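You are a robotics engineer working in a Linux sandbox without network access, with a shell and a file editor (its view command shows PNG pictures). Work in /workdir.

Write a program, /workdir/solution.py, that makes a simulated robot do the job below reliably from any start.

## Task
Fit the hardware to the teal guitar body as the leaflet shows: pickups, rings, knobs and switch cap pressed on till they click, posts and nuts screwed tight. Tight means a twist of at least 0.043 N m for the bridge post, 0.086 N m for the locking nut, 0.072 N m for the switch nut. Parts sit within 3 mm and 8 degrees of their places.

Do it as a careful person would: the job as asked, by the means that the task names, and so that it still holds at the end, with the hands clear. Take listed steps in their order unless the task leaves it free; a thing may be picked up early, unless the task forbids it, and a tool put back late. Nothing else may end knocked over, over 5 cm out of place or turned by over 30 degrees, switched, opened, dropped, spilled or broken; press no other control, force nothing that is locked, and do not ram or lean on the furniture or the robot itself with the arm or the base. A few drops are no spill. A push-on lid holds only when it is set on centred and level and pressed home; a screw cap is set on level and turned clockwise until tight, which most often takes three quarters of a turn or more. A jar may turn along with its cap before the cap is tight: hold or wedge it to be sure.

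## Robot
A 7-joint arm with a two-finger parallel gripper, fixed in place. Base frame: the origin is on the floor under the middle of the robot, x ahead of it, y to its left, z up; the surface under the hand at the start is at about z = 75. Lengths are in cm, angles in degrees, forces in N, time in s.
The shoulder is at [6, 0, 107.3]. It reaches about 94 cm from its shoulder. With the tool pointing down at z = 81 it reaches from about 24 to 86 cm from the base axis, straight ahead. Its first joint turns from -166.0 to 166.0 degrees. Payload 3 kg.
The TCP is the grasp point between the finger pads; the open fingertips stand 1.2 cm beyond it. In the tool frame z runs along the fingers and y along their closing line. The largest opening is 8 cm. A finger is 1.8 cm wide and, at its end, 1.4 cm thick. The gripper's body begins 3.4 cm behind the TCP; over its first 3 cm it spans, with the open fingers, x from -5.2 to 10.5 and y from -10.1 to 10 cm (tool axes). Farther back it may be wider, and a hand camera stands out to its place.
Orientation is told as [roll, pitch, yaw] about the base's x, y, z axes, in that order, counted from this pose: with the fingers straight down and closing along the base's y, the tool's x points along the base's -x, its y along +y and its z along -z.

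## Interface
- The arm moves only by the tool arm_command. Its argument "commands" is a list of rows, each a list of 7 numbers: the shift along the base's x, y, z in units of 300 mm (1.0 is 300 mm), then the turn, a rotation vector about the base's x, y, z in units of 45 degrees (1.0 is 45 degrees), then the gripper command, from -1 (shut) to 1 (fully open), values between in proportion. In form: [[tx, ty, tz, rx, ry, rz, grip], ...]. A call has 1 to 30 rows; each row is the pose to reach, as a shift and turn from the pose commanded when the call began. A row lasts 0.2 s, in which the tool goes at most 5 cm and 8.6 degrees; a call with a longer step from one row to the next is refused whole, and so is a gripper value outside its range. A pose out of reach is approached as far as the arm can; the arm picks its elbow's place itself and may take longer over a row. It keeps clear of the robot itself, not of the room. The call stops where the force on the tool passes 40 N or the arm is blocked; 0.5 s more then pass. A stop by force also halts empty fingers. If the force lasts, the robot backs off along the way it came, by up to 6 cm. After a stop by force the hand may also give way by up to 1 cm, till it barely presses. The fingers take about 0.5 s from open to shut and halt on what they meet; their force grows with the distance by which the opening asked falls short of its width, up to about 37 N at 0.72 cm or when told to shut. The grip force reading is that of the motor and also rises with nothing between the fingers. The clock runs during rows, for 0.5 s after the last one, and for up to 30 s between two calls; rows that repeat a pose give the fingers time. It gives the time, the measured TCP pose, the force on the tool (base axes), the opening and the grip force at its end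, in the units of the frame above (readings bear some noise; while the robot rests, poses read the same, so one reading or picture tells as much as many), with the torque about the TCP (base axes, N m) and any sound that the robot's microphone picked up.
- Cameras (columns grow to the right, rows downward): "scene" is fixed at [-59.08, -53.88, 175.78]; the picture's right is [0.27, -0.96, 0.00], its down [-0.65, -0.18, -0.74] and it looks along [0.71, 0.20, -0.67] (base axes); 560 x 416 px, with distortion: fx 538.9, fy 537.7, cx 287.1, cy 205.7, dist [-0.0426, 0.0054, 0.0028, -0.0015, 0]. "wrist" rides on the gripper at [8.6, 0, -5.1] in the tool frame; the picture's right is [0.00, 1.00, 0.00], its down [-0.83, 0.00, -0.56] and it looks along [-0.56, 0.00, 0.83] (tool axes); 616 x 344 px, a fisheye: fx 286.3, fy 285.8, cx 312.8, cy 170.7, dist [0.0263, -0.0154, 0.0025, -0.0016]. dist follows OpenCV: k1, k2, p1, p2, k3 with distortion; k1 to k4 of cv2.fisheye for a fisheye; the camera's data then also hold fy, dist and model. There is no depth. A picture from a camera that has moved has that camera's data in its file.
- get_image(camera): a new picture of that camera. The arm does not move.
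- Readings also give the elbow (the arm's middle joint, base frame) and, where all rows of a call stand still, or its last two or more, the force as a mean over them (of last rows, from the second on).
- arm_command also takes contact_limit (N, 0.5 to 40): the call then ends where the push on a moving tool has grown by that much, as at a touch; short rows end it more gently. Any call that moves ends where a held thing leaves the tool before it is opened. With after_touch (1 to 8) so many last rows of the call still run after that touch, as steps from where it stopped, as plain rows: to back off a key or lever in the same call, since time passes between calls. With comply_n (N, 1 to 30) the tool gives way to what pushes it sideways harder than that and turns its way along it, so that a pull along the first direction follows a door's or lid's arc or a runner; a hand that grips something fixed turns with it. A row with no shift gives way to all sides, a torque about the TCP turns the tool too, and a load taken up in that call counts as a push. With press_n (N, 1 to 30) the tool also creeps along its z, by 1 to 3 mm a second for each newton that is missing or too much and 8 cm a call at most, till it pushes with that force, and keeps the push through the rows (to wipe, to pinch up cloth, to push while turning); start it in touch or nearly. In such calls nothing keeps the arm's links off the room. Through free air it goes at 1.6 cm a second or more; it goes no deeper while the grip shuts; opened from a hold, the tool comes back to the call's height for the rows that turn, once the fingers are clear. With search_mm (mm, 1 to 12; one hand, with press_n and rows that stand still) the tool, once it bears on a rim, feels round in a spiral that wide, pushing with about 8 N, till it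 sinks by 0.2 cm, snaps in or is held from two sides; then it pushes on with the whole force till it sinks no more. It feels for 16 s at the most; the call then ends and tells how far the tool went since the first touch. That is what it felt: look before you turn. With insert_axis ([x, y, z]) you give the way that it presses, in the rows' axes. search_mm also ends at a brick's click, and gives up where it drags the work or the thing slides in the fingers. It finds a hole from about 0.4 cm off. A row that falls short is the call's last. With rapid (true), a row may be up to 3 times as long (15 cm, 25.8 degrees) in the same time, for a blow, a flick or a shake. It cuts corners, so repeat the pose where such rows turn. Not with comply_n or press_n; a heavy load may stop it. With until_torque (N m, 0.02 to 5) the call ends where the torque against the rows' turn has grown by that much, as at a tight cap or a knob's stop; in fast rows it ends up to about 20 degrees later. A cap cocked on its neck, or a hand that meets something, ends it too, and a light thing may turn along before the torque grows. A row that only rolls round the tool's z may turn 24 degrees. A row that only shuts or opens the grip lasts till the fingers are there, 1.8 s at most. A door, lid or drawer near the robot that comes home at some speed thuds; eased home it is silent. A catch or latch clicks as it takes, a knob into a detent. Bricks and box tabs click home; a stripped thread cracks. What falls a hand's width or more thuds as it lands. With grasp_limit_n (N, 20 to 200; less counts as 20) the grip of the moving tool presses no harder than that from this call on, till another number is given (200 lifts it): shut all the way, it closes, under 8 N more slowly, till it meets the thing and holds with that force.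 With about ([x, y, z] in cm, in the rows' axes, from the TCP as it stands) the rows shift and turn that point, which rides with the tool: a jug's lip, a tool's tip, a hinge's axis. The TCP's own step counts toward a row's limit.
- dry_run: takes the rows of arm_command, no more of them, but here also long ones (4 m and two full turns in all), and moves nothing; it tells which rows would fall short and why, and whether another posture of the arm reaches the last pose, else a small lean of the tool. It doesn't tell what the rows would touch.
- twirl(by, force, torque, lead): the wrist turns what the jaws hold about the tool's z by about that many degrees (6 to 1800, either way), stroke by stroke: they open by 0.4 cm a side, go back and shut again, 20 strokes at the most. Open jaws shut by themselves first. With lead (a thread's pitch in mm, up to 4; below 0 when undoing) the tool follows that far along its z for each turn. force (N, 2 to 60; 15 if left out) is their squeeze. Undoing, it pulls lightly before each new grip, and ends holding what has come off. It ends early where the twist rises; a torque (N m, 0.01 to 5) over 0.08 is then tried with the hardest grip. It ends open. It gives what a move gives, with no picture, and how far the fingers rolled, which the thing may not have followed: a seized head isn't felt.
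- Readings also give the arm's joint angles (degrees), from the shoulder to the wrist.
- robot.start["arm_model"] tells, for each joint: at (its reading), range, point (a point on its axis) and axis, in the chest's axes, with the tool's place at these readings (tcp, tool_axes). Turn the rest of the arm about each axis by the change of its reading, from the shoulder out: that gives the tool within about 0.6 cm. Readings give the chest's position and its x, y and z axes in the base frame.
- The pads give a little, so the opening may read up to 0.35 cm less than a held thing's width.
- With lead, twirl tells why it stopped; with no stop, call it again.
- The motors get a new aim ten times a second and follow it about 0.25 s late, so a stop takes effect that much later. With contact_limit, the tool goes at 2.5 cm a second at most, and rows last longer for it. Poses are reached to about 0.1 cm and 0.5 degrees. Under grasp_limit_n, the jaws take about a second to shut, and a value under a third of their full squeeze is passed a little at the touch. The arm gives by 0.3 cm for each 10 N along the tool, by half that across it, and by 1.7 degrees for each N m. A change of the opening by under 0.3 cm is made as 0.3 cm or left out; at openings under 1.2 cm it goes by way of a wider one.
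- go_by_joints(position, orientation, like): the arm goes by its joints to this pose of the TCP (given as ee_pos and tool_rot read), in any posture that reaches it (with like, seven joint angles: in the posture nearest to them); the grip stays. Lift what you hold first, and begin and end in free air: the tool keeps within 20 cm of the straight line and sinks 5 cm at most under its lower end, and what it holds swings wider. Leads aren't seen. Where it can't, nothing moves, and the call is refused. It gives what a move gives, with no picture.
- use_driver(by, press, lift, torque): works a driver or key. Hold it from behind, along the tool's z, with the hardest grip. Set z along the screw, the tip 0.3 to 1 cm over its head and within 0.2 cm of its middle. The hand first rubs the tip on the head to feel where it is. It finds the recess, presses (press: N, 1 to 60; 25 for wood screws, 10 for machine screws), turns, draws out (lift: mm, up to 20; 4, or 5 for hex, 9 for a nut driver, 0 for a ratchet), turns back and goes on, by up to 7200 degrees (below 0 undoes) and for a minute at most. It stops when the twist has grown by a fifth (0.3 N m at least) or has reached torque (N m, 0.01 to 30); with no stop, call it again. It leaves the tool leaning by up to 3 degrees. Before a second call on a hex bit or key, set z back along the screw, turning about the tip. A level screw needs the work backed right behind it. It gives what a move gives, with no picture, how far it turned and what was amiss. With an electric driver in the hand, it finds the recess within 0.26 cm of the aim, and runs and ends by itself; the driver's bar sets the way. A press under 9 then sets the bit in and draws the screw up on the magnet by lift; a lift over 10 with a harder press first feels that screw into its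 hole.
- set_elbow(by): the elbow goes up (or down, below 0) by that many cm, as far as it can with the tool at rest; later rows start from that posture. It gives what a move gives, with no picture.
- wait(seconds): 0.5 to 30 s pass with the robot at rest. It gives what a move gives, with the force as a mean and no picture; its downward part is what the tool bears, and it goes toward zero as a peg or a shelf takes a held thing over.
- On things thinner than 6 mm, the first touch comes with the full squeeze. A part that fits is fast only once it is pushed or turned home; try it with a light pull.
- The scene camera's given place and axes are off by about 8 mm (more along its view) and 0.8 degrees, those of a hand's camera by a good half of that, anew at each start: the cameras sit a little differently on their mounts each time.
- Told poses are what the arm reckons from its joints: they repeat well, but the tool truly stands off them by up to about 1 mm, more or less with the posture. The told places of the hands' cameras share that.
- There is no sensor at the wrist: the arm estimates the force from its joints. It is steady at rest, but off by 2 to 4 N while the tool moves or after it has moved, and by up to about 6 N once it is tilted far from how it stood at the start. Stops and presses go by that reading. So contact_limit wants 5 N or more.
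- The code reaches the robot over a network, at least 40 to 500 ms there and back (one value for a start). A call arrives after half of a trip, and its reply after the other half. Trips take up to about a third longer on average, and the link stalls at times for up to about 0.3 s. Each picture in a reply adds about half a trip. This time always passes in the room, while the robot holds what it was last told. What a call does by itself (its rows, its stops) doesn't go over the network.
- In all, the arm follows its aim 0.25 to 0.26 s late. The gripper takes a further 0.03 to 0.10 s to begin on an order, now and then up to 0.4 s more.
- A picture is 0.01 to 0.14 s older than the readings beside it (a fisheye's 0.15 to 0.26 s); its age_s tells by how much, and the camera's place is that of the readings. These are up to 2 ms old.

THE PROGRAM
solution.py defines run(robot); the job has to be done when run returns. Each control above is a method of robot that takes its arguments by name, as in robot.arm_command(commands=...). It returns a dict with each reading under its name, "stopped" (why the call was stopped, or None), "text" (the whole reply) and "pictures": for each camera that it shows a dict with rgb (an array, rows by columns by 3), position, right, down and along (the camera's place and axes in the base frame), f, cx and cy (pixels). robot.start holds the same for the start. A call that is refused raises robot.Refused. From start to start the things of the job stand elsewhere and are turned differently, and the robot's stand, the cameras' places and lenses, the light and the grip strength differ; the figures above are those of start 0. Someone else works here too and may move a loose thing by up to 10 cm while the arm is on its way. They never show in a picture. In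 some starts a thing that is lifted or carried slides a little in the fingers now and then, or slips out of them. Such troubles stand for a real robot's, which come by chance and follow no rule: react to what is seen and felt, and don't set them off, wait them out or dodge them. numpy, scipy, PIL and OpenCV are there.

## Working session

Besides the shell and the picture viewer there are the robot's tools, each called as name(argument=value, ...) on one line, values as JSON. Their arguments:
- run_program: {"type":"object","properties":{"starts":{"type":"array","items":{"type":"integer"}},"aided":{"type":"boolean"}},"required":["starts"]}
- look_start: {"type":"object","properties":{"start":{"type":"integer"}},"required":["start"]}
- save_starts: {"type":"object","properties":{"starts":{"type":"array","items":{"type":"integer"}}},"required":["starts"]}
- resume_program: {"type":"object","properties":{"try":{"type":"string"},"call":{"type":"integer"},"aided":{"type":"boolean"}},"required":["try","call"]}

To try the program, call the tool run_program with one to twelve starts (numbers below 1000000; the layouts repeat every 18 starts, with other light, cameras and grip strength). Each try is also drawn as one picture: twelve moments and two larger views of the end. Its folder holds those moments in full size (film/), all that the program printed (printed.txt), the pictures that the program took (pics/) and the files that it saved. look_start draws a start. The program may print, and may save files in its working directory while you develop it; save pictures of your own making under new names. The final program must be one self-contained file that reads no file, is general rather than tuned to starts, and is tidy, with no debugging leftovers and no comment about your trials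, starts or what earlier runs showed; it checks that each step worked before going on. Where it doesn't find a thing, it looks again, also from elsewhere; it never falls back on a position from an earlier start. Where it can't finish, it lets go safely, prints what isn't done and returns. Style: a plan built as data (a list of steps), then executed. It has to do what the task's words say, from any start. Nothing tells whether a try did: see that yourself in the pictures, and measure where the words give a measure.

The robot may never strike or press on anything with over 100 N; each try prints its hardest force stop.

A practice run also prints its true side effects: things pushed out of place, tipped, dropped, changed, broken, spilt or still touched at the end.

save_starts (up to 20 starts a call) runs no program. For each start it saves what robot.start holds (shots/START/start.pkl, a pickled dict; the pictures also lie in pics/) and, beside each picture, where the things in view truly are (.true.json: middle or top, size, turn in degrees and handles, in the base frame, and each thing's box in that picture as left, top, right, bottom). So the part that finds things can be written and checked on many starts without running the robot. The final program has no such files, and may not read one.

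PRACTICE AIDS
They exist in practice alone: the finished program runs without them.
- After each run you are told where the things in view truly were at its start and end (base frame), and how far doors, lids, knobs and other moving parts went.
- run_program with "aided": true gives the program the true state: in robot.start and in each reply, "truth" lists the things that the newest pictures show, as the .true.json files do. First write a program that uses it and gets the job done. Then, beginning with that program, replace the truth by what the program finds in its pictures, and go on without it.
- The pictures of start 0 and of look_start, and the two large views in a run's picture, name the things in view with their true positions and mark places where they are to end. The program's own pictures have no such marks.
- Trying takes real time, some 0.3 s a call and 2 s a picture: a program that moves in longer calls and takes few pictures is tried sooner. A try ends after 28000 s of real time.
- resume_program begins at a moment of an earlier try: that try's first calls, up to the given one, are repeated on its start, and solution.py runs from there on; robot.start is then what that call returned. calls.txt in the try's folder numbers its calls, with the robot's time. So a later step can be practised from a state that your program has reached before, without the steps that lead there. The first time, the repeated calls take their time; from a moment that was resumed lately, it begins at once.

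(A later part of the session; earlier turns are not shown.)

run_program(starts=[48,49,50,51,52,53,36,38,42,47,62,63], aided=true)

```text
start 48: the program ran to its end; ended at 2203 s after 836 calls; force stops 0; side effects: none; picture: runs/027_start48/film.png
truly, at the start (base frame, cm): teal guitar body middle [35.4, 38.9, 78.2], turned -45.0 degrees; tailpiece middle [69.2, 13.5, 76.7], turned -109.0 degrees; bridge middle [65.6, 20.6, 76.8], turned -45.0 degrees; switch plate middle [2.9, 60.1, 77.2], turned -48.0 degrees; bridge post middle [58.0, 29.3, 75.7], turned 37.0 degrees; bridge post middle [63.4, 11.2, 77.1], turned 53.0 degrees; locking nut middle [58.8, 10.7, 76.7], turned 163.0 degrees; locking nut middle [54.0, 23.5, 75.6], turned 96.0 degrees; chrome pickup middle [24.5, 65.1, 77.2], turned 100.0 degrees; black pickup middle [16.4, 78.3, 77.1], turned 4.0 degrees; pickup ring middle [14.7, 59.1, 76.5], turned -48.0 degrees; pickup ring middle [9.1, 65.3, 76.5], turned -48.0 degrees; switch nut middle [2.0, 56.5, 76.5], turned 2.0 degrees; switch cap middle [6.3, 55.6, 76.7], turned 68.0 degrees; control knob middle [47.0, 12.7, 76.8], turned -123.0 degrees; control knob middle [61.5, 4.9, 76.3], turned 54.0 degrees
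truly, at the end (base frame, cm): teal guitar body middle [35.2, 38.6, 78.2], turned -46.0 degrees; tailpiece middle [42.1, 31.7, 80.1], turned 134.0 degrees; bridge middle [38.7, 35.0, 80.9], turned -45.0 degrees; switch plate middle [31.5, 54.4, 79.3], turned -97.0 degrees; bridge post middle [36.1, 32.5, 80.3], turned 45.0 degrees; bridge post middle [41.3, 37.7, 80.3], turned 89.0 degrees; locking nut middle [45.0, 34.5, 81.3], turned -178.0 degrees; locking nut middle [39.1, 28.8, 81.3], turned -9.0 degrees; chrome pickup middle [28.5, 45.5, 79.3], turned 134.0 degrees; black pickup middle [35.3, 38.5, 79.3], turned 134.0 degrees; pickup ring middle [28.5, 45.5, 79.6], turned -45.0 degrees; pickup ring middle [35.3, 38.5, 79.6], turned -46.0 degrees; switch nut middle [31.5, 54.4, 79.7], turned -35.0 degrees; switch cap middle [31.5, 54.4, 81.5], turned -30.0 degrees; control knob middle [32.5, 27.4, 80.1], turned -95.0 degrees; control knob middle [35.7, 23.2, 80.1], turned 148.0 degrees
16 fitted, 0 troubles; END cpu 113 real 2835

start 49: the program ran to its end; ended at 2160 s after 816 calls; force stops 0; side effects: none; picture: runs/027_start49/film.png
truly, at the start (base frame, cm): teal guitar body middle [52.6, 17.5, 78.2], turned -90.0 degrees; tailpiece middle [61.0, -21.4, 76.7], turned -90.0 degrees; bridge middle [67.9, -5.0, 75.6], turned 92.0 degrees; switch plate middle [47.8, 57.3, 77.2], turned -97.0 degrees; bridge post middle [49.1, -6.9, 75.9], turned 28.0 degrees; bridge post middle [37.0, -20.5, 75.7], turned -130.0 degrees; locking nut middle [48.8, -25.3, 75.6], turned -153.0 degrees; locking nut middle [56.9, -6.7, 75.6], turned -5.0 degrees; chrome pickup middle [66.3, 46.8, 77.2], turned -43.0 degrees; black pickup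 middle [67.1, 59.6, 77.0], turned 57.0 degrees; pickup ring middle [55.4, 45.3, 76.5], turned -164.0 degrees; pickup ring middle [54.1, 58.1, 76.5], turned 160.0 degrees; switch nut middle [45.7, 42.4, 75.4], turned 68.0 degrees; switch cap middle [49.4, 49.9, 76.7], turned -75.0 degrees; control knob middle [53.3, -11.6, 76.8], turned -68.0 degrees; control knob middle [40.7, -7.9, 76.8], turned 44.0 degrees
truly, at the end (base frame, cm): teal guitar body middle [52.3, 17.6, 78.2], turned -90.0 degrees; tailpiece middle [52.4, 7.9, 80.1], turned -91.0 degrees; bridge middle [52.4, 12.6, 80.9], turned -90.0 degrees; switch plate middle [60.8, 31.4, 79.3], turned -152.0 degrees; bridge post middle [48.7, 12.7, 80.3], turned -48.0 degrees; locking nut middle [56.4, 7.8, 81.3], turned -74.0 degrees; locking nut middle [48.2, 7.9, 81.3], turned -110.0 degrees; chrome pickup middle [52.4, 27.3, 79.3], turned -90.0 degrees; black pickup middle [52.4, 17.5, 79.3], turned 90.0 degrees; pickup ring middle [52.4, 27.3, 79.6], turned 90.0 degrees; pickup ring middle [52.4, 17.5, 79.6], turned 90.0 degrees; switch nut middle [60.9, 31.4, 79.7], turned -11.0 degrees; switch cap middle [60.9, 31.4, 81.5], turned 109.0 degrees; control knob middle [41.9, 6.3, 80.1], turned -54.0 degrees; control knob middle [42.6, 11.5, 80.1], turned 56.0 degrees; control knob middle [44.7, 1.7, 80.1], turned -92.0 degrees
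16 fitted, 0 troubles; END cpu 109 real 2774

start 50: the program ran to its end; ended at 2063 s after 804 calls; force stops 2, the hardest at 40 N; side effects: none; picture: runs/027_start50/film.png
truly, at the start (base frame, cm): teal guitar body middle [42.6, 7.5, 78.2], turned -90.0 degrees; tailpiece middle [29.3, -22.1, 76.7], turned -140.0 degrees; bridge middle [57.0, -33.2, 76.6], turned 146.0 degrees; switch plate middle [35.0, 45.5, 77.2], turned -90.0 degrees; bridge post middle [51.0, -18.7, 75.9], turned 14.0 degrees; bridge post middle [45.8, -32.9, 77.1], turned -179.0 degrees; locking nut middle [50.5, -35.4, 76.7], turned 58.0 degrees; locking nut middle [41.8, -34.2, 76.7], turned 170.0 degrees; chrome pickup middle [52.7, 36.8, 77.2], turned -90.0 degrees; black pickup middle [58.1, 43.2, 77.1], turned -107.0 degrees; pickup ring middle [43.1, 36.8, 76.5], turned -90.0 degrees; pickup ring middle [43.1, 45.2, 76.5], turned -90.0 degrees; switch nut middle [40.3, 50.3, 75.3], turned 89.0 degrees; switch cap middle [50.4, 43.7, 76.7], turned -83.0 degrees; control knob middle [40.9, -28.1, 76.8], turned 178.0 degrees; control knob middle [44.2, -18.7, 76.3], turned -110.0 degrees
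truly, at the end (base frame, cm): teal guitar body middle [41.5, 7.6, 78.2], turned -92.0 degrees; tailpiece middle [41.2, -2.1, 80.1], turned -92.0 degrees; bridge middle [41.4, 2.7, 80.9], turned -92.0 degrees; switch plate middle [50.6, 21.1, 79.3], turned -151.0 degrees; bridge post middle [37.7, 2.8, 80.3], turned 11.0 degrees; bridge post middle [45.1, 2.5, 80.3], turned -138.0 degrees; locking nut middle [45.3, -2.3, 81.3], turned 86.0 degrees; locking nut middle [37.1, -1.9, 81.3], turned -161.0 degrees; chrome pickup middle [42.0, 17.3, 79.3], turned -92.0 degrees; black pickup middle [41.6, 7.5, 79.3], turned -92.0 degrees; pickup ring middle [42.0, 17.3, 79.6], turned -93.0 degrees; pickup ring middle [41.6, 7.5, 79.6], turned -93.0 degrees; switch nut middle [50.6, 21.1, 79.7], turned -8.0 degrees; switch cap middle [50.6, 21.1, 81.5], turned 103.0 degrees; control knob middle [31.5, 1.9, 80.1], turned -145.0 degrees; control knob middle [33.3, -8.0, 80.1], turned -108.0 degrees
16 fitted, 1 troubles; END cpu 114 real 2729

start 51: the program ran to its end; ended at 2661 s after 1028 calls; force stops 0; side effects: none; picture: runs/027_start51/film.png
truly, at the start (base frame, cm): teal guitar body middle [47.6, 12.5, 78.2], turned -90.0 degrees; tailpiece middle [55.3, -29.4, 76.7], turned -107.0 degrees; bridge middle [45.5, -12.8, 76.8], turned -95.0 degrees; switch plate middle [40.1, 48.9, 77.2], turned -92.0 degrees; bridge post middle [56.8, -24.5, 77.1], turned 170.0 degrees; bridge post middle [56.3, -12.1, 75.7], turned -3.0 degrees; locking nut middle [63.2, -12.8, 75.6], turned -117.0 degrees; locking nut middle [46.2, -24.7, 76.7], turned 98.0 degrees; chrome pickup middle [58.2, 38.8, 77.2], turned -82.0 degrees; black pickup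 middle [63.3, 49.4, 77.1], turned 94.0 degrees; pickup ring middle [48.0, 40.0, 76.5], turned -92.0 degrees; pickup ring middle [38.3, 48.0, 76.5], turned -93.0 degrees; switch cap middle [41.2, 36.8, 76.7], turned -1.0 degrees; control knob middle [37.0, -19.6, 76.8], turned -70.0 degrees; control knob middle [42.4, -29.4, 76.3], turned -152.0 degrees; control knob middle [37.5, -15.0, 76.8], turned 147.0 degrees
truly, at the end (base frame, cm): teal guitar body middle [47.3, 12.2, 78.2], turned -91.0 degrees; tailpiece middle [47.3, 2.5, 80.1], turned -91.0 degrees; bridge middle [47.3, 7.3, 80.9], turned -90.0 degrees; switch plate middle [55.9, 26.0, 79.3], turned -166.0 degrees; bridge post middle [51.0, 7.2, 80.3], turned -165.0 degrees; bridge post middle [43.6, 7.3, 80.3], turned 11.0 degrees; locking nut middle [43.1, 2.5, 81.3], turned 63.0 degrees; locking nut middle [51.3, 2.4, 81.3], turned 116.0 degrees; chrome pickup middle [47.5, 21.9, 79.3], turned -90.0 degrees; black pickup middle [47.3, 12.1, 79.3], turned 90.0 degrees; pickup ring middle [47.5, 21.9, 79.6], turned -91.0 degrees; pickup ring middle [47.3, 12.1, 79.6], turned -91.0 degrees; switch nut middle [55.9, 26.0, 79.7], turned -108.0 degrees; switch cap middle [55.9, 26.0, 81.5], turned 133.0 degrees; control knob middle [36.8, 1.0, 80.1], turned -39.0 degrees; control knob middle [39.6, -3.6, 80.1], turned -45.0 degrees
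16 fitted, 3 troubles; END cpu 140 real 3198

start 52: the program ran to its end; ended at 2341 s after 837 calls; force stops 1, the hardest at 40 N; side effects: none; picture: runs/027_start52/film.png
truly, at the start (base frame, cm): teal guitar body middle [52.6, 12.5, 78.2], turned -90.0 degrees; tailpiece middle [62.5, -30.6, 76.4], turned -159.0 degrees; bridge middle [43.1, -30.0, 75.6], turned 90.0 degrees; switch plate middle [44.0, 49.2, 77.2], turned -87.0 degrees; bridge post middle [52.0, -29.0, 77.1], turned 16.0 degrees; bridge post middle [36.5, -21.2, 75.7], turned -162.0 degrees; locking nut middle [42.0, -27.2, 76.7], turned 101.0 degrees; locking nut middle [54.9, -21.5, 76.7], turned -149.0 degrees; chrome pickup middle [64.0, 38.6, 77.2], turned -92.0 degrees; black pickup middle [64.0, 49.5, 77.2], turned 36.0 degrees; pickup ring middle [52.5, 40.9, 76.5], turned -87.0 degrees; pickup ring middle [52.1, 49.2, 76.5], turned -87.0 degrees; switch nut middle [51.2, 55.0, 75.3], turned 173.0 degrees; switch cap middle [39.8, 51.8, 76.7], turned -131.0 degrees; control knob middle [39.8, -16.1, 76.8], turned 162.0 degrees; control knob middle [44.9, -11.9, 76.4], turned 117.0 degrees
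truly, at the end (base frame, cm): teal guitar body middle [52.2, 12.9, 78.2], turned -90.0 degrees; tailpiece middle [52.3, 3.2, 80.1], turned -90.0 degrees; bridge middle [52.3, 8.0, 80.9], turned 90.0 degrees; switch plate middle [60.6, 26.9, 79.3], turned -166.0 degrees; bridge post middle [55.9, 8.0, 80.3], turned 50.0 degrees; bridge post middle [48.5, 8.0, 80.3], turned 164.0 degrees; locking nut middle [56.3, 3.2, 81.3], turned 119.0 degrees; locking nut middle [48.1, 3.2, 81.3], turned -141.0 degrees; chrome pickup middle [52.2, 22.6, 79.3], turned -90.0 degrees; black pickup middle [52.2, 12.8, 79.3], turned -90.0 degrees; pickup ring middle [52.2, 12.8, 79.6], turned -90.0 degrees; pickup ring middle [52.2, 22.6, 79.6], turned -90.0 degrees; switch nut middle [60.6, 26.8, 79.7], turned 75.0 degrees; switch cap middle [60.6, 26.8, 81.5], turned 76.0 degrees; control knob middle [42.4, 6.8, 80.1], turned -172.0 degrees; control knob middle [44.6, -3.0, 80.1], turned 102.0 degrees
16 fitted, 2 troubles; END cpu 112 real 2987

start 53: the program ran to its end; ended at 2347 s after 835 calls; force stops 0; side effects: none; picture: runs/027_start53/film.png
truly, at the start (base frame, cm): teal guitar body middle [47.6, 12.5, 78.2], turned -90.0 degrees; tailpiece middle [56.6, -29.6, 76.3], turned 65.0 degrees; bridge middle [61.3, -20.6, 76.8], turned -97.0 degrees; switch plate middle [40.5, 50.4, 77.2], turned -92.0 degrees; bridge post middle [52.3, -22.9, 77.1], turned -36.0 degrees; bridge post middle [35.8, -28.0, 76.0], turned 53.0 degrees; locking nut middle [44.4, -20.5, 76.7], turned -43.0 degrees; locking nut middle [33.6, -15.7, 75.6], turned -40.0 degrees; chrome pickup middle [40.5, 36.5, 76.8], turned -95.0 degrees; black pickup middle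 [58.2, 49.5, 77.2], turned -92.0 degrees; pickup ring middle [50.1, 40.4, 76.5], turned 6.0 degrees; pickup ring middle [34.7, 45.2, 76.5], turned -115.0 degrees; switch nut middle [59.2, 54.2, 75.9], turned -20.0 degrees; switch cap middle [42.5, 45.4, 76.7], turned 3.0 degrees; control knob middle [39.4, -11.9, 76.3], turned -174.0 degrees; control knob middle [46.1, -15.0, 76.8], turned -116.0 degrees
truly, at the end (base frame, cm): teal guitar body middle [47.3, 12.3, 78.2], turned -91.0 degrees; tailpiece middle [47.2, 2.6, 80.1], turned 89.0 degrees; bridge middle [47.3, 7.3, 80.9], turned -91.0 degrees; switch plate middle [56.0, 26.0, 79.3], turned -149.0 degrees; bridge post middle [51.0, 7.3, 80.3], turned -12.0 degrees; bridge post middle [43.6, 7.4, 80.3], turned 100.0 degrees; locking nut middle [51.3, 2.5, 81.3], turned -30.0 degrees; locking nut middle [43.1, 2.7, 81.3], turned -51.0 degrees; chrome pickup middle [47.5, 22.0, 79.3], turned 89.0 degrees; black pickup middle [47.3, 12.2, 79.3], turned -91.0 degrees; pickup ring middle [47.5, 22.0, 79.6], turned -91.0 degrees; pickup ring middle [47.3, 12.2, 79.6], turned -91.0 degrees; switch nut middle [56.0, 26.0, 79.7], turned 163.0 degrees; switch cap middle [56.0, 26.0, 81.5], turned -103.0 degrees; control knob middle [39.5, -3.5, 80.1], turned -158.0 degrees; control knob middle [37.4, 6.3, 80.1], turned -97.0 degrees
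16 fitted, 0 troubles; END cpu 129 real 2999

start 36: the program ran to its end; ended at 1641 s after 579 calls; force stops 3, the hardest at 40 N; side effects: none; picture: runs/027_start36/film.png
truly, at the start (base frame, cm): teal guitar body middle [39.0, -21.2, 78.2], turned -135.0 degrees; tailpiece middle [16.7, -59.1, 76.7], turned -172.0 degrees; bridge middle [19.5, -52.0, 76.8], turned -129.0 degrees; switch plate middle [60.5, 11.0, 77.2], turned -135.0 degrees; bridge post middle [15.0, -43.2, 77.1], turned 142.0 degrees; bridge post middle [25.5, -48.1, 77.1], turned 58.0 degrees; locking nut middle [2.2, -40.3, 76.7], turned 19.0 degrees; locking nut middle [6.5, -36.8, 76.7], turned -35.0 degrees; chrome pickup middle [68.8, -13.5, 77.1], turned -169.0 degrees; black pickup middle [75.0, -6.8, 77.2], turned -121.0 degrees; pickup ring middle [56.2, -0.3, 76.5], turned -16.0 degrees; pickup ring middle [70.2, 8.0, 76.3], turned -56.0 degrees; switch nut middle [66.1, 14.0, 75.4], turned 113.0 degrees; switch cap middle [68.5, -4.4, 76.7], turned -46.0 degrees; control knob middle [19.1, -41.0, 76.8], turned -28.0 degrees; control knob middle [3.5, -45.9, 76.8], turned -157.0 degrees
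truly, at the end (base frame, cm): teal guitar body middle [39.3, -21.8, 78.2], turned -133.0 degrees; tailpiece middle [32.7, -28.8, 80.1], turned -134.0 degrees; bridge middle [19.5, -52.0, 76.8], turned -129.0 degrees; switch plate middle [60.5, 11.0, 77.2], turned -135.0 degrees; bridge post middle [38.7, -27.9, 80.3], turned -147.0 degrees; bridge post middle [33.3, -22.8, 80.3], turned 87.0 degrees; locking nut middle [35.6, -31.7, 81.3], turned 53.0 degrees; locking nut middle [29.7, -26.0, 81.3], turned -29.0 degrees; chrome pickup middle [68.8, -13.5, 77.1], turned -169.0 degrees; pickup ring middle [56.2, -0.3, 76.5], turned -16.0 degrees; pickup ring middle [70.2, 8.0, 76.3], turned -56.0 degrees; switch nut middle [66.1, 14.0, 75.4], turned 113.0 degrees; control knob middle [19.1, -41.0, 76.8], turned -28.0 degrees; control knob middle [3.5, -45.9, 76.8], turned -157.0 degrees; control knob middle [14.2, -30.1, 75.7], turned 43.0 degrees; hardware rack middle [14.2, -46.7, 76.0], turned -129.0 degrees
4 fitted, 8 troubles; ## Stopped, since the locking nut does not come free. Not done: locking nut, bridge, chrome pickup, black pick END cpu 125 real 2129

start 38: the program ran to its end; ended at 2737 s after 966 calls; force stops 0; side effects: none; picture: runs/027_start38/film.png
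truly, at the start (base frame, cm): teal guitar body middle [31.8, 42.5, 78.2], turned -45.0 degrees; tailpiece middle [64.0, 18.9, 76.7], turned 146.0 degrees; bridge middle [62.1, 24.2, 76.8], turned -45.0 degrees; switch plate middle [-0.2, 64.1, 77.2], turned -44.0 degrees; bridge post middle [51.7, 19.9, 77.1], turned -58.0 degrees; bridge post middle [71.3, 26.8, 75.7], turned 144.0 degrees; locking nut middle [44.7, 17.4, 76.7], turned -75.0 degrees; locking nut middle [46.1, 5.7, 75.6], turned 152.0 degrees; chrome pickup middle [22.7, 70.6, 77.2], turned -143.0 degrees; black pickup middle [13.8, 62.1, 77.2], turned -118.0 degrees; pickup ring middle [-5.8, 62.4, 76.1], turned 30.0 degrees; pickup ring middle [1.9, 72.6, 76.3], turned -78.0 degrees; switch nut middle [3.5, 50.9, 75.3], turned 6.0 degrees; switch cap middle [11.8, 78.2, 76.7], turned 32.0 degrees; control knob middle [47.0, 23.1, 76.3], turned -124.0 degrees; control knob middle [56.4, 9.8, 76.8], turned -54.0 degrees
truly, at the end (base frame, cm): teal guitar body middle [31.7, 42.1, 78.2], turned -45.0 degrees; tailpiece middle [38.6, 35.3, 80.1], turned 134.0 degrees; bridge middle [35.3, 38.6, 80.9], turned -45.0 degrees; switch plate middle [28.0, 57.9, 79.3], turned -76.0 degrees; bridge post middle [37.9, 41.2, 80.3], turned -30.0 degrees; bridge post middle [32.6, 36.0, 80.3], turned -175.0 degrees; locking nut middle [41.5, 38.1, 81.3], turned -74.0 degrees; locking nut middle [35.7, 32.3, 81.3], turned 165.0 degrees; chrome pickup middle [25.0, 49.0, 79.3], turned 135.0 degrees; black pickup middle [31.9, 42.1, 79.3], turned 135.0 degrees; pickup ring middle [31.9, 42.1, 79.6], turned 135.0 degrees; pickup ring middle [25.0, 49.0, 79.6], turned 135.0 degrees; switch nut middle [28.0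, 57.9, 79.7], turned -4.0 degrees; switch cap middle [28.0, 57.9, 81.5], turned -30.0 degrees; control knob middle [47.0, 23.1, 76.3], turned -124.0 degrees; control knob middle [29.1, 30.9, 80.1], turned -21.0 degrees
14 fitted, 8 troubles; ## Stopped, since there is no clear way for the hand. Not done: knob, knob. END cpu 155 real 3290

start 42: the program ran to its end; ended at 1987 s after 720 calls; force stops 0; side effects: none; picture: runs/027_start42/film.png
truly, at the start (base frame, cm): teal guitar body middle [38.9, 42.5, 78.2], turned -45.0 degrees; tailpiece middle [80.0, 23.2, 76.7], turned 134.0 degrees; bridge middle [71.1, 24.9, 76.8], turned -48.0 degrees; switch plate middle [7.3, 65.8, 77.2], turned -48.0 degrees; bridge post middle [59.4, 26.2, 77.1], turned -14.0 degrees; bridge post middle [62.5, 7.3, 77.1], turned 97.0 degrees; locking nut middle [71.2, 29.5, 76.7], turned -66.0 degrees; locking nut middle [67.5, 33.2, 76.7], turned -89.0 degrees; chrome pickup middle [29.6, 72.1, 77.2], turned 77.0 degrees; black pickup middle [19.5, 81.4, 77.2], turned 38.0 degrees; pickup ring middle [20.8, 64.8, 76.5], turned 76.0 degrees; pickup ring middle [8.8, 73.1, 76.3], turned -70.0 degrees; switch nut middle [11.9, 61.9, 76.5], turned 65.0 degrees; switch cap middle [6.3, 59.6, 76.7], turned 39.0 degrees; control knob middle [64.0, 18.6, 76.8], turned -127.0 degrees; control knob middle [56.4, 9.8, 76.8], turned -38.0 degrees
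truly, at the end (base frame, cm): teal guitar body middle [38.7, 42.4, 78.2], turned -46.0 degrees; tailpiece middle [45.6, 35.5, 80.1], turned 134.0 degrees; bridge middle [42.2, 38.9, 80.9], turned -46.0 degrees; switch plate middle [35.0, 58.2, 79.3], turned -120.0 degrees; bridge post middle [39.5, 36.3, 80.3], turned 3.0 degrees; bridge post middle [44.8, 41.5, 80.3], turned 137.0 degrees; locking nut middle [48.5, 38.4, 81.3], turned -18.0 degrees; locking nut middle [42.6, 32.6, 81.3], turned 9.0 degrees; chrome pickup middle [31.9, 49.3, 79.3], turned 134.0 degrees; black pickup middle [38.8, 42.4, 79.3], turned 134.0 degrees; pickup ring middle [31.9, 49.3, 79.6], turned -46.0 degrees; pickup ring middle [38.8, 42.4, 79.6], turned 135.0 degrees; switch nut middle [35.0, 58.2, 79.7], turned 23.0 degrees; switch cap middle [35.0, 58.2, 81.5], turned -151.0 degrees; control knob middle [36.0, 31.2, 80.1], turned -101.0 degrees; control knob middle [39.2, 27.1, 80.1], turned -3.0 degrees
16 fitted, 1 troubles; END cpu 102 real 2652

start 47: the program ran to its end; ended at 1949 s after 748 calls; force stops 0; side effects: none; picture: runs/027_start47/film.png
truly, at the start (base frame, cm): teal guitar body middle [46.0, -28.3, 78.2], turned -135.0 degrees; tailpiece middle [24.5, -61.8, 76.7], turned -135.0 degrees; bridge middle [35.9, -50.5, 75.6], turned -108.0 degrees; switch plate middle [69.2, 7.0, 77.2], turned -126.0 degrees; bridge post middle [8.3, -48.1, 77.1], turned 87.0 degrees; bridge post middle [24.4, -43.5, 77.1], turned 124.0 degrees; locking nut middle [25.2, -68.2, 75.6], turned -81.0 degrees; locking nut middle [14.9, -53.8, 76.7], turned 81.0 degrees; chrome pickup middle [81.5, -13.2, 77.2], turned 29.0 degrees; black pickup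 middle [59.7, 4.9, 77.0], turned 67.0 degrees; pickup ring middle [73.8, -8.7, 76.5], turned -49.0 degrees; pickup ring middle [73.6, 2.4, 76.5], turned -127.0 degrees; switch nut middle [65.8, -7.2, 75.9], turned -47.0 degrees; switch cap middle [65.9, 10.5, 76.7], turned 154.0 degrees; control knob middle [20.6, -50.2, 76.8], turned 19.0 degrees; control knob middle [19.9, -41.9, 76.8], turned -58.0 degrees
truly, at the end (base frame, cm): teal guitar body middle [46.1, -28.1, 78.2], turned -135.0 degrees; tailpiece middle [39.3, -35.0, 80.1], turned -135.0 degrees; bridge middle [42.7, -31.7, 80.9], turned 45.0 degrees; switch plate middle [61.9, -24.3, 79.3], turned -177.0 degrees; bridge post middle [45.3, -34.3, 80.3], turned 120.0 degrees; bridge post middle [40.1, -29.0, 80.3], turned 151.0 degrees; locking nut middle [36.4, -32.1, 81.3], turned -3.0 degrees; locking nut middle [42.2, -37.9, 81.3], turned 103.0 degrees; chrome pickup middle [53.0, -21.4, 79.3], turned 45.0 degrees; black pickup middle [46.1, -28.3, 79.3], turned -135.0 degrees; pickup ring middle [46.1, -28.3, 79.6], turned -135.0 degrees; pickup ring middle [53.0, -21.4, 79.6], turned -135.0 degrees; switch nut middle [61.9, -24.3, 79.7], turned -60.0 degrees; switch cap middle [61.9, -24.3, 81.5], turned -150.0 degrees; control knob middle [30.8, -28.8, 80.1], turned 48.0 degrees; control knob middle [29.5, -34.0, 80.1], turned -30.0 degrees
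16 fitted, 0 troubles; END cpu 100 real 2507

start 62: the program ran to its end; ended at 2017 s after 741 calls; force stops 1, the hardest at 40 N; side effects: none; picture: runs/027_start62/film.png
truly, at the start (base frame, cm): teal guitar body middle [42.6, -2.5, 78.2], turned -90.0 degrees; tailpiece middle [57.8, -45.2, 75.5], turned 111.0 degrees; bridge middle [34.8, -36.8, 76.8], turned -112.0 degrees; switch plate middle [31.7, 35.3, 77.2], turned -79.0 degrees; bridge post middle [44.3, -32.1, 77.1], turned 155.0 degrees; bridge post middle [40.1, -28.3, 77.1], turned -20.0 degrees; locking nut middle [32.3, -45.5, 75.6], turned 66.0 degrees; locking nut middle [45.9, -26.4, 75.8], turned -178.0 degrees; chrome pickup middle [56.2, 31.1, 77.1], turned 163.0 degrees; black pickup middle [49.1, 38.5, 77.2], turned -79.0 degrees; pickup ring middle [41.3, 28.4, 76.5], turned -79.0 degrees; pickup ring middle [39.7, 36.6, 76.5], turned -79.0 degrees; switch nut middle [28.9, 31.7, 76.5], turned -112.0 degrees; switch cap middle [48.1, 29.4, 76.7], turned 16.0 degrees; control knob middle [44.8, -44.0, 76.8], turned 56.0 degrees; control knob middle [49.2, -33.0, 76.8], turned 171.0 degrees
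truly, at the end (base frame, cm): teal guitar body middle [42.3, -2.1, 78.2], turned -90.0 degrees; tailpiece middle [42.3, -11.8, 80.1], turned 89.0 degrees; bridge middle [42.3, -7.1, 80.9], turned -90.0 degrees; switch plate middle [50.9, 11.8, 79.3], turned -135.0 degrees; bridge post middle [38.6, -7.0, 80.3], turned -166.0 degrees; bridge post middle [46.0, -7.0, 80.3], turned 15.0 degrees; locking nut middle [46.4, -11.8, 81.3], turned 143.0 degrees; locking nut middle [38.2, -11.8, 81.3], turned 178.0 degrees; chrome pickup middle [42.4, 7.6, 79.3], turned 89.0 degrees; black pickup middle [42.4, -2.2, 79.3], turned -91.0 degrees; pickup ring middle [42.4, -2.2, 79.6], turned -91.0 degrees; pickup ring middle [42.4, 7.6, 79.6], turned -90.0 degrees; switch nut middle [50.8, 11.7, 79.7], turned -168.0 degrees; switch cap middle [50.8, 11.7, 81.5], turned -105.0 degrees; control knob middle [34.7, -18.0, 80.1], turned 104.0 degrees; control knob middle [31.9, -13.4, 80.1], turned -153.0 degrees
16 fitted, 0 troubles; END cpu 103 real 2788

start 63: the program ran to its end; ended at 2676 s after 988 calls; force stops 1, the hardest at 40 N; side effects: none; picture: runs/027_start63/film.png
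truly, at the start (base frame, cm): teal guitar body middle [47.6, 7.5, 78.2], turned -90.0 degrees; tailpiece middle [59.4, -33.8, 76.7], turned -17.0 degrees; bridge middle [53.5, -23.8, 76.8], turned 57.0 degrees; switch plate middle [41.0, 45.6, 77.2], turned -94.0 degrees; bridge post middle [48.6, -35.3, 76.0], turned 162.0 degrees; bridge post middle [43.4, -20.5, 77.1], turned -56.0 degrees; locking nut middle [40.6, -35.1, 75.6], turned -128.0 degrees; chrome pickup middle [61.8, 34.0, 77.2], turned 168.0 degrees; black pickup middle [58.6, 44.2, 77.2], turned -94.0 degrees; pickup ring middle [42.4, 35.3, 76.5], turned 116.0 degrees; pickup ring middle [52.2, 34.4, 76.5], turned -4.0 degrees; switch nut middle [57.6, 49.5, 75.9], turned -6.0 degrees; switch cap middle [33.5, 42.7, 75.5], turned -105.0 degrees; control knob middle [37.1, -16.9, 76.3], turned -109.0 degrees; control knob middle [41.5, -29.3, 76.8], turned -58.0 degrees; control knob middle [33.5, -23.2, 76.2], turned 87.0 degrees
truly, at the end (base frame, cm): teal guitar body middle [47.2, 7.4, 78.2], turned -91.0 degrees; tailpiece middle [47.1, -2.4, 80.1], turned 89.0 degrees; bridge middle [47.2, 2.5, 80.9], turned 89.0 degrees; switch plate middle [55.8, 21.2, 79.3], turned -147.0 degrees; bridge post middle [43.5, 2.5, 80.3], turned -160.0 degrees; bridge post middle [50.9, 2.4, 80.3], turned -19.0 degrees; locking nut middle [43.1, -2.3, 81.3], turned 129.0 degrees; locking nut middle [51.3, -2.4, 81.3], turned -123.0 degrees; chrome pickup middle [47.4, 17.1, 79.3], turned 89.0 degrees; black pickup middle [47.3, 7.3, 79.3], turned -91.0 degrees; pickup ring middle [47.3, 7.3, 79.6], turned -91.0 degrees; pickup ring middle [47.4, 17.1, 79.6], turned -91.0 degrees; switch nut middle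 [55.8, 21.2, 79.7], turned 14.0 degrees; switch cap middle [55.8, 21.2, 81.5], turned 15.0 degrees; control knob middle [36.7, -3.8, 80.1], turned 165.0 degrees; control knob middle [37.4, 1.4, 80.1], turned -19.0 degrees
16 fitted, 3 troubles; END cpu 172 real 3252
```

```bash
cd /workdir; ls runs | tail -30; wc -l src/*.py; cat dev/lg.sh; dev/lg.sh 027 36 | grep -v "touch True\|settle\|calibr\|width" | tail -80
```

```text
020_start4
021_start14
022_start36
022_start37
022_start38
022_start39
022_start40
022_start41
022_start42
022_start43
022_start44
022_start45
022_start46
022_start47
023_start36
024_start36
025_start36
026_start36
027_start36
027_start38
027_start42
027_start47
027_start48
027_start49
027_start50
027_start51
027_start52
027_start53
027_start62
027_start63
   103 src/10_geometry.py
    62 src/20_camera.py
   181 src/30_arm.py
   119 src/35_relief.py
   147 src/40_shapes.py
   133 src/50_body.py
    82 src/55_bench.py
   128 src/60_scene.py
   241 src/65_fit.py
   288 src/70_grasp.py
   210 src/75_eye.py
   133 src/80_hand.py
   200 src/85_fitting.py
    30 src/90_plan.py
  2057 total
#!/bin/bash
# lg.sh run start [from] [to]
cat /workdir/runs/$(printf %03d $1)_start$2/log.txt | sed 's/stopped in row [0-9]*: //; s/ was asked.*//; s/the tool went since the first touch/went/; s/it sank and bears again.*/sank/; s/the twist at the wrist.*/TIGHT/; s/(the readings.*//; s/  */ /g; s/by=720,force=15,//; s/fingers rolled: //' | awk -v a=${3:-0} -v b=${4:-99999} '$1+0>=a && $1+0<=b' | cut -c1-150cat: /workdir/runs/023_start36/log.txt: No such file or directory
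```

```bash
cd /workdir; cat src/85_fitting.py src/90_plan.py
```

```text
# ---------------------------------------------------------------- fitting a part

class Thread(NamedTuple):
    """lead is in mm for each turn, torque in N m."""
    lead: float
    torque: float


LAID, PRESSED = "laid", "pressed"
HOPS = sorted((0.15 * (i * X + j * turn(Z, 60) @ X) for i in range(-3, 4) for j in range(-3, 4) if abs(i + j) < 4),
              key=lambda hop: (round(np.linalg.norm(hop) / 0.15), heading(hop)))[1:]


class Step(NamedTuple):
    """One part to fit at a place on the body.

    The heights are those of the part's foot over the body's top: where it bears on the rim of its mate, under which
    it has entered, and where it is home. tips is how far over the foot the fingertips hold it, pin the width there if
    it is less than the part's, and straddle the opening with which they feel its top at the end.
    """
    shape: Shape
    place: tuple
    fastening: object
    rim: float
    entered: float
    home: float
    tips: float
    pin: float = 0.0
    straddle: float = 0.0


class Fitter:
    def __init__(self, robot):
        self.arm = Arm(robot)
        self.eye = Eye(robot, self.arm)
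        self.scene = self.eye.scene
        self.hand = Hand(self.arm, self.scene)

    def persist(self, action, tries):
        """Does something, and after trouble gets the hand clear and begins it anew."""
        for left in reversed(range(tries)):
            try:
                return action()
            except Trouble as trouble:
                print(f"  trouble: {trouble}")
                self.get_clear()
                if not left:
                    raise

    def get_clear(self):
        for way_out in [self.hand.get_clear] * 3 + [self.hand.let_go] * 2:
            try:
                return way_out()
            except Trouble as trouble:
                print(f"  trouble: {trouble}")

    def fit(self, step, part):
        """A part that is found fast at its place, after trouble, is only fastened further."""
        grasp = self.make_ready(part, step)
        self.arm.clicked = False
        fast = not self.hand.take(part, grasp)
        if not fast:
            self.enter(step)
        elif not self.at_place(self.arm.tool.p, step):
            raise Trouble(f"the {part.shape.name} does not come free")
        if step.fastening == PRESSED:
            self.press_home()
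        elif step.fastening != LAID:
            self.screw_home(step)
        self.hand.release(step.shape.size[0] + 0.5)
        if not (step.fastening == PRESSED and self.arm.clicked):
            self.check_top(step, part)
        if step.fastening == PRESSED and not (self.arm.clicked or fast):
            raise Trouble(f"the {part.shape.name} did not click")
        part.seat = Frame((*step.place, step.home + step.shape.size[2] / 2))
        self.scene.move_body(self.scene.body)
        self.arm.shift(3 * Z, 0.6)

    def at_place(self, point, step):
        return np.linalg.norm(self.scene.body.local(point)[:2] - step.place) < 0.9

    def choose(self, step):
        """Of like parts, one that is ready, else the topmost."""
        def merit(part):
            return 10 * bool(self.fitting_grasp(part, step)) + part.frame.p[2] if part.frame else 0

        return max((part for part in self.scene.parts if part.shape is step.shape and not part.seat), key=merit)

    def fitting_grasp(self, part, step):
        pitch = attitude_at(self.arm, self.scene.body, step.place)[0]
        return grasp_for_fitting(self.arm, self.scene.relief(part), part, step.pin or step.shape.size[0], step.tips, pitch)

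    def make_ready(self, part, step):
        """Moves and turns a part till it stands upright with room for the fingers, and gives the grasp for it."""
        for _ in range(9):
            self.eye.locate(part)
            if self.at_place(part.frame.p, step) and abs(part.frame.up[2]) > 0.95:
                part.frame = Frame(part.frame.p, self.scene.body.R)
            grasp = self.fitting_grasp(part, step)
            if grasp:
                return grasp
            self.hand.rearrange(part)
        raise Trouble(f"the {part.shape.name} would not stand upright")

    def foot(self):
        """The height of the held part's foot over the body's top."""
        return self.arm.tool(self.hand.hold.p)[2] - self.hand.part.shape.size[2] / 2 - self.scene.body.p[2]

    def hover(self, place, height, attitude):
        """Brings the held part's foot to this height over a place on the body."""
        middle = self.scene.body((*place, height + self.hand.part.shape.size[2] / 2))
        return self.hand.go(np.r_[middle - tool_frame([0, 0, 0, 0, *attitude])(self.hand.hold.p), 0, attitude])

    def gauge(self, attitude):
        """Finds how deep the part sits in the jaws, by a touch of its foot on the body's top."""
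        self.hover(BARE_SPOT, 0.8, attitude)
        if not self.arm.touch(1.4) or abs(self.foot()) > 0.6:
            raise Trouble("the part does not sit in the jaws as it should")
        self.hand.hold.p[2] += self.foot()

    def lower(self, step):
        """Lowers the held part till it bears on something. Tells whether it has entered."""
        self.arm.touch(self.foot() - step.home + 0.3)
        return self.foot() < step.entered

    def enter(self, step):
        """Brings the held part to its mate, and seeks the way in where it bears on the rim."""
        scene, shallow = self.scene, step.rim - step.entered < 0.2
        attitude = attitude_at(self.arm, scene.body, step.place)
        start = max(step.rim, scene.relief().height(scene.body((*step.place, 0))) - scene.body.p[2]) + 0.7
        for reach in (3, 5):
            self.eye.track_body(attitude[1], self.hand.load)
            if shallow:
                self.gauge(attitude)
            self.arm.settle(self.hover(step.place, start, attitude))
            if self.lower(step) or (self.hop_in(step) if shallow else self.slide_in(step, reach)):
                return
            if not self.hand.lift(start - self.foot()):
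                return
        raise Trouble(f"the {step.shape.name} did not go in")

    def hop_in(self, step):
        """For a mate too shallow to be felt by sliding: tries place after place round the aim."""
        arm, aim = self.arm, self.arm.pose
        for hop in HOPS:
            above = np.r_[aim[:2] + hop[:2], arm.pose[2] + 0.25, aim[3:]]
            below = shifted(above, (step.entered - self.foot() - 0.6) * Z)
            arm.follow([shifted(arm.pose, 0.25 * Z), above, above] + line(above, below, 0.1), contact_limit=5)
            if self.foot() < step.entered + 0.03 and self.lower(step):
                return True
        return False

    def slide_in(self, step, reach):
        """Pushes lightly and gives way to the sides; where that does not help, feels round in a spiral."""
        for _ in range(3):
            before = self.foot()
            self.arm.rest(4, press_n=6, comply_n=2, insert_axis=[0, 0, -1])
            if self.foot() > max(before - 0.15, step.entered):
                self.arm.rest(3, press_n=5, search_mm=reach, insert_axis=[0, 0, -1])
            if self.lower(step):
                return True
            if self.foot() > before - 0.15:
                break
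        return False

    def press_home(self):
        for force in (22, 29):
            if not self.arm.clicked:
                self.arm.shift(-1.6 * Z, 0.08, contact_limit=force)

    def screw_home(self, step):
        """A part that was held by its pin is turned by its wheel."""
        arm = self.arm
        if step.pin:
            arm.jaws(step.shape.size[0] + 1)
            arm.shift((0.3 - step.tips) * Z, 0.2, contact_limit=6)
            self.hand.hold.p[2] -= step.tips - 0.3
        if not any(arm.twirl(by=720, force=15, **step.fastening._asdict()) for _ in range(5)):
            raise Trouble(f"the {step.shape.name} did not get tight")

    def check_top(self, step, part):
        """Feels that the part's top is where it belongs. One that stands too high is pressed with the fingertips."""
        arm, top = self.arm, self.scene.body.p[2] + step.home + step.shape.size[2]

        def tips():
            return arm.tool((-PAD * (abs(arm.pose[4]) > 5), 0, TIP))

        arm.shift((max(top, part.points[:, 2].max()) + 0.8 - tips()[2]) * Z, 0.5)
        arm.jaws(step.straddle)
        if abs(arm.pose[4]) > 5:
            arm.shift((part.frame.p - tips()) * (1, 1, 0))
        felt = arm.touch(tips()[2] - top + 0.4)
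        if felt and step.fastening == PRESSED and tips()[2] < top + 0.5:
            self.press_home()
        elif felt and step.fastening == LAID and tips()[2] > top + 0.25:
            arm.shift(-1.5 * Z, 0.1, contact_limit=10)
        if not felt or abs(tips()[2] - top) > 0.25:
            raise Trouble(f"the {step.shape.name} is not home")


# ---------------------------------------------------------------- the plan

PLAN = [
    *(Step(POST, place, Thread(0.5, 0.085), rim=0.55, entered=0.47, home=0.08, tips=1.25, pin=0.4) for place in BUSHINGS),
    Step(TAILPIECE, (STUDS[0][0], 0), LAID, rim=2.2, entered=0.8, home=0.33, tips=0.3),
    *(Step(LOCKING_NUT, place, Thread(0.9, 0.12), rim=2.2, entered=2.15, home=1.45, tips=0.3) for place in STUDS),
    Step(BRIDGE, (BUSHINGS[0][0], 0), LAID, rim=2.1, entered=1.45, home=1.07, tips=0.25),
    Step(CHROME_PICKUP, (NECK_CAVITY, 0), PRESSED, rim=0.0, entered=-0.55, home=-1.0, tips=1.35),
    Step(BLACK_PICKUP, (BRIDGE_CAVITY, 0), PRESSED, rim=0.0, entered=-0.55, home=-1.0, tips=1.35),
    *(Step(RING, (x, 0), PRESSED, rim=1.2, entered=0.5, home=0.05, tips=0.25, straddle=4.2) for x in (NECK_CAVITY, BRIDGE_CAVITY)),
    Step(PLATE, SWITCH, LAID, rim=0.85, entered=0.5, home=0.0, tips=-0.15, straddle=1.9),
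    Step(SWITCH_NUT, SWITCH, Thread(1.0, 0.11), rim=0.85, entered=0.8, home=0.2, tips=0.15, straddle=1.25),
    Step(CAP, SWITCH, PRESSED, rim=2.3, entered=2.05, home=1.4, tips=0.5),
    *(Step(KNOB, place, PRESSED, rim=1.15, entered=0.8, home=0.2, tips=0.35) for place in POTS),
]


def run(robot):
    to_do = list(PLAN)
    try:
        fitter = Fitter(robot)
        fitter.persist(fitter.eye.set_up, 3)
        while to_do:
            fitter.persist(functools.partial(fitter.fit, to_do[0], fitter.choose(to_do[0])), 7)
            print(f"fitted: {to_do.pop(0).shape.name}")
        fitter.arm.shift(12 * Z, 3.0)
    except Trouble as trouble:
        print(f"Stopped, since {trouble}. Not done: {', '.join(step.shape.name for step in to_do) or 'nothing'}.")
```

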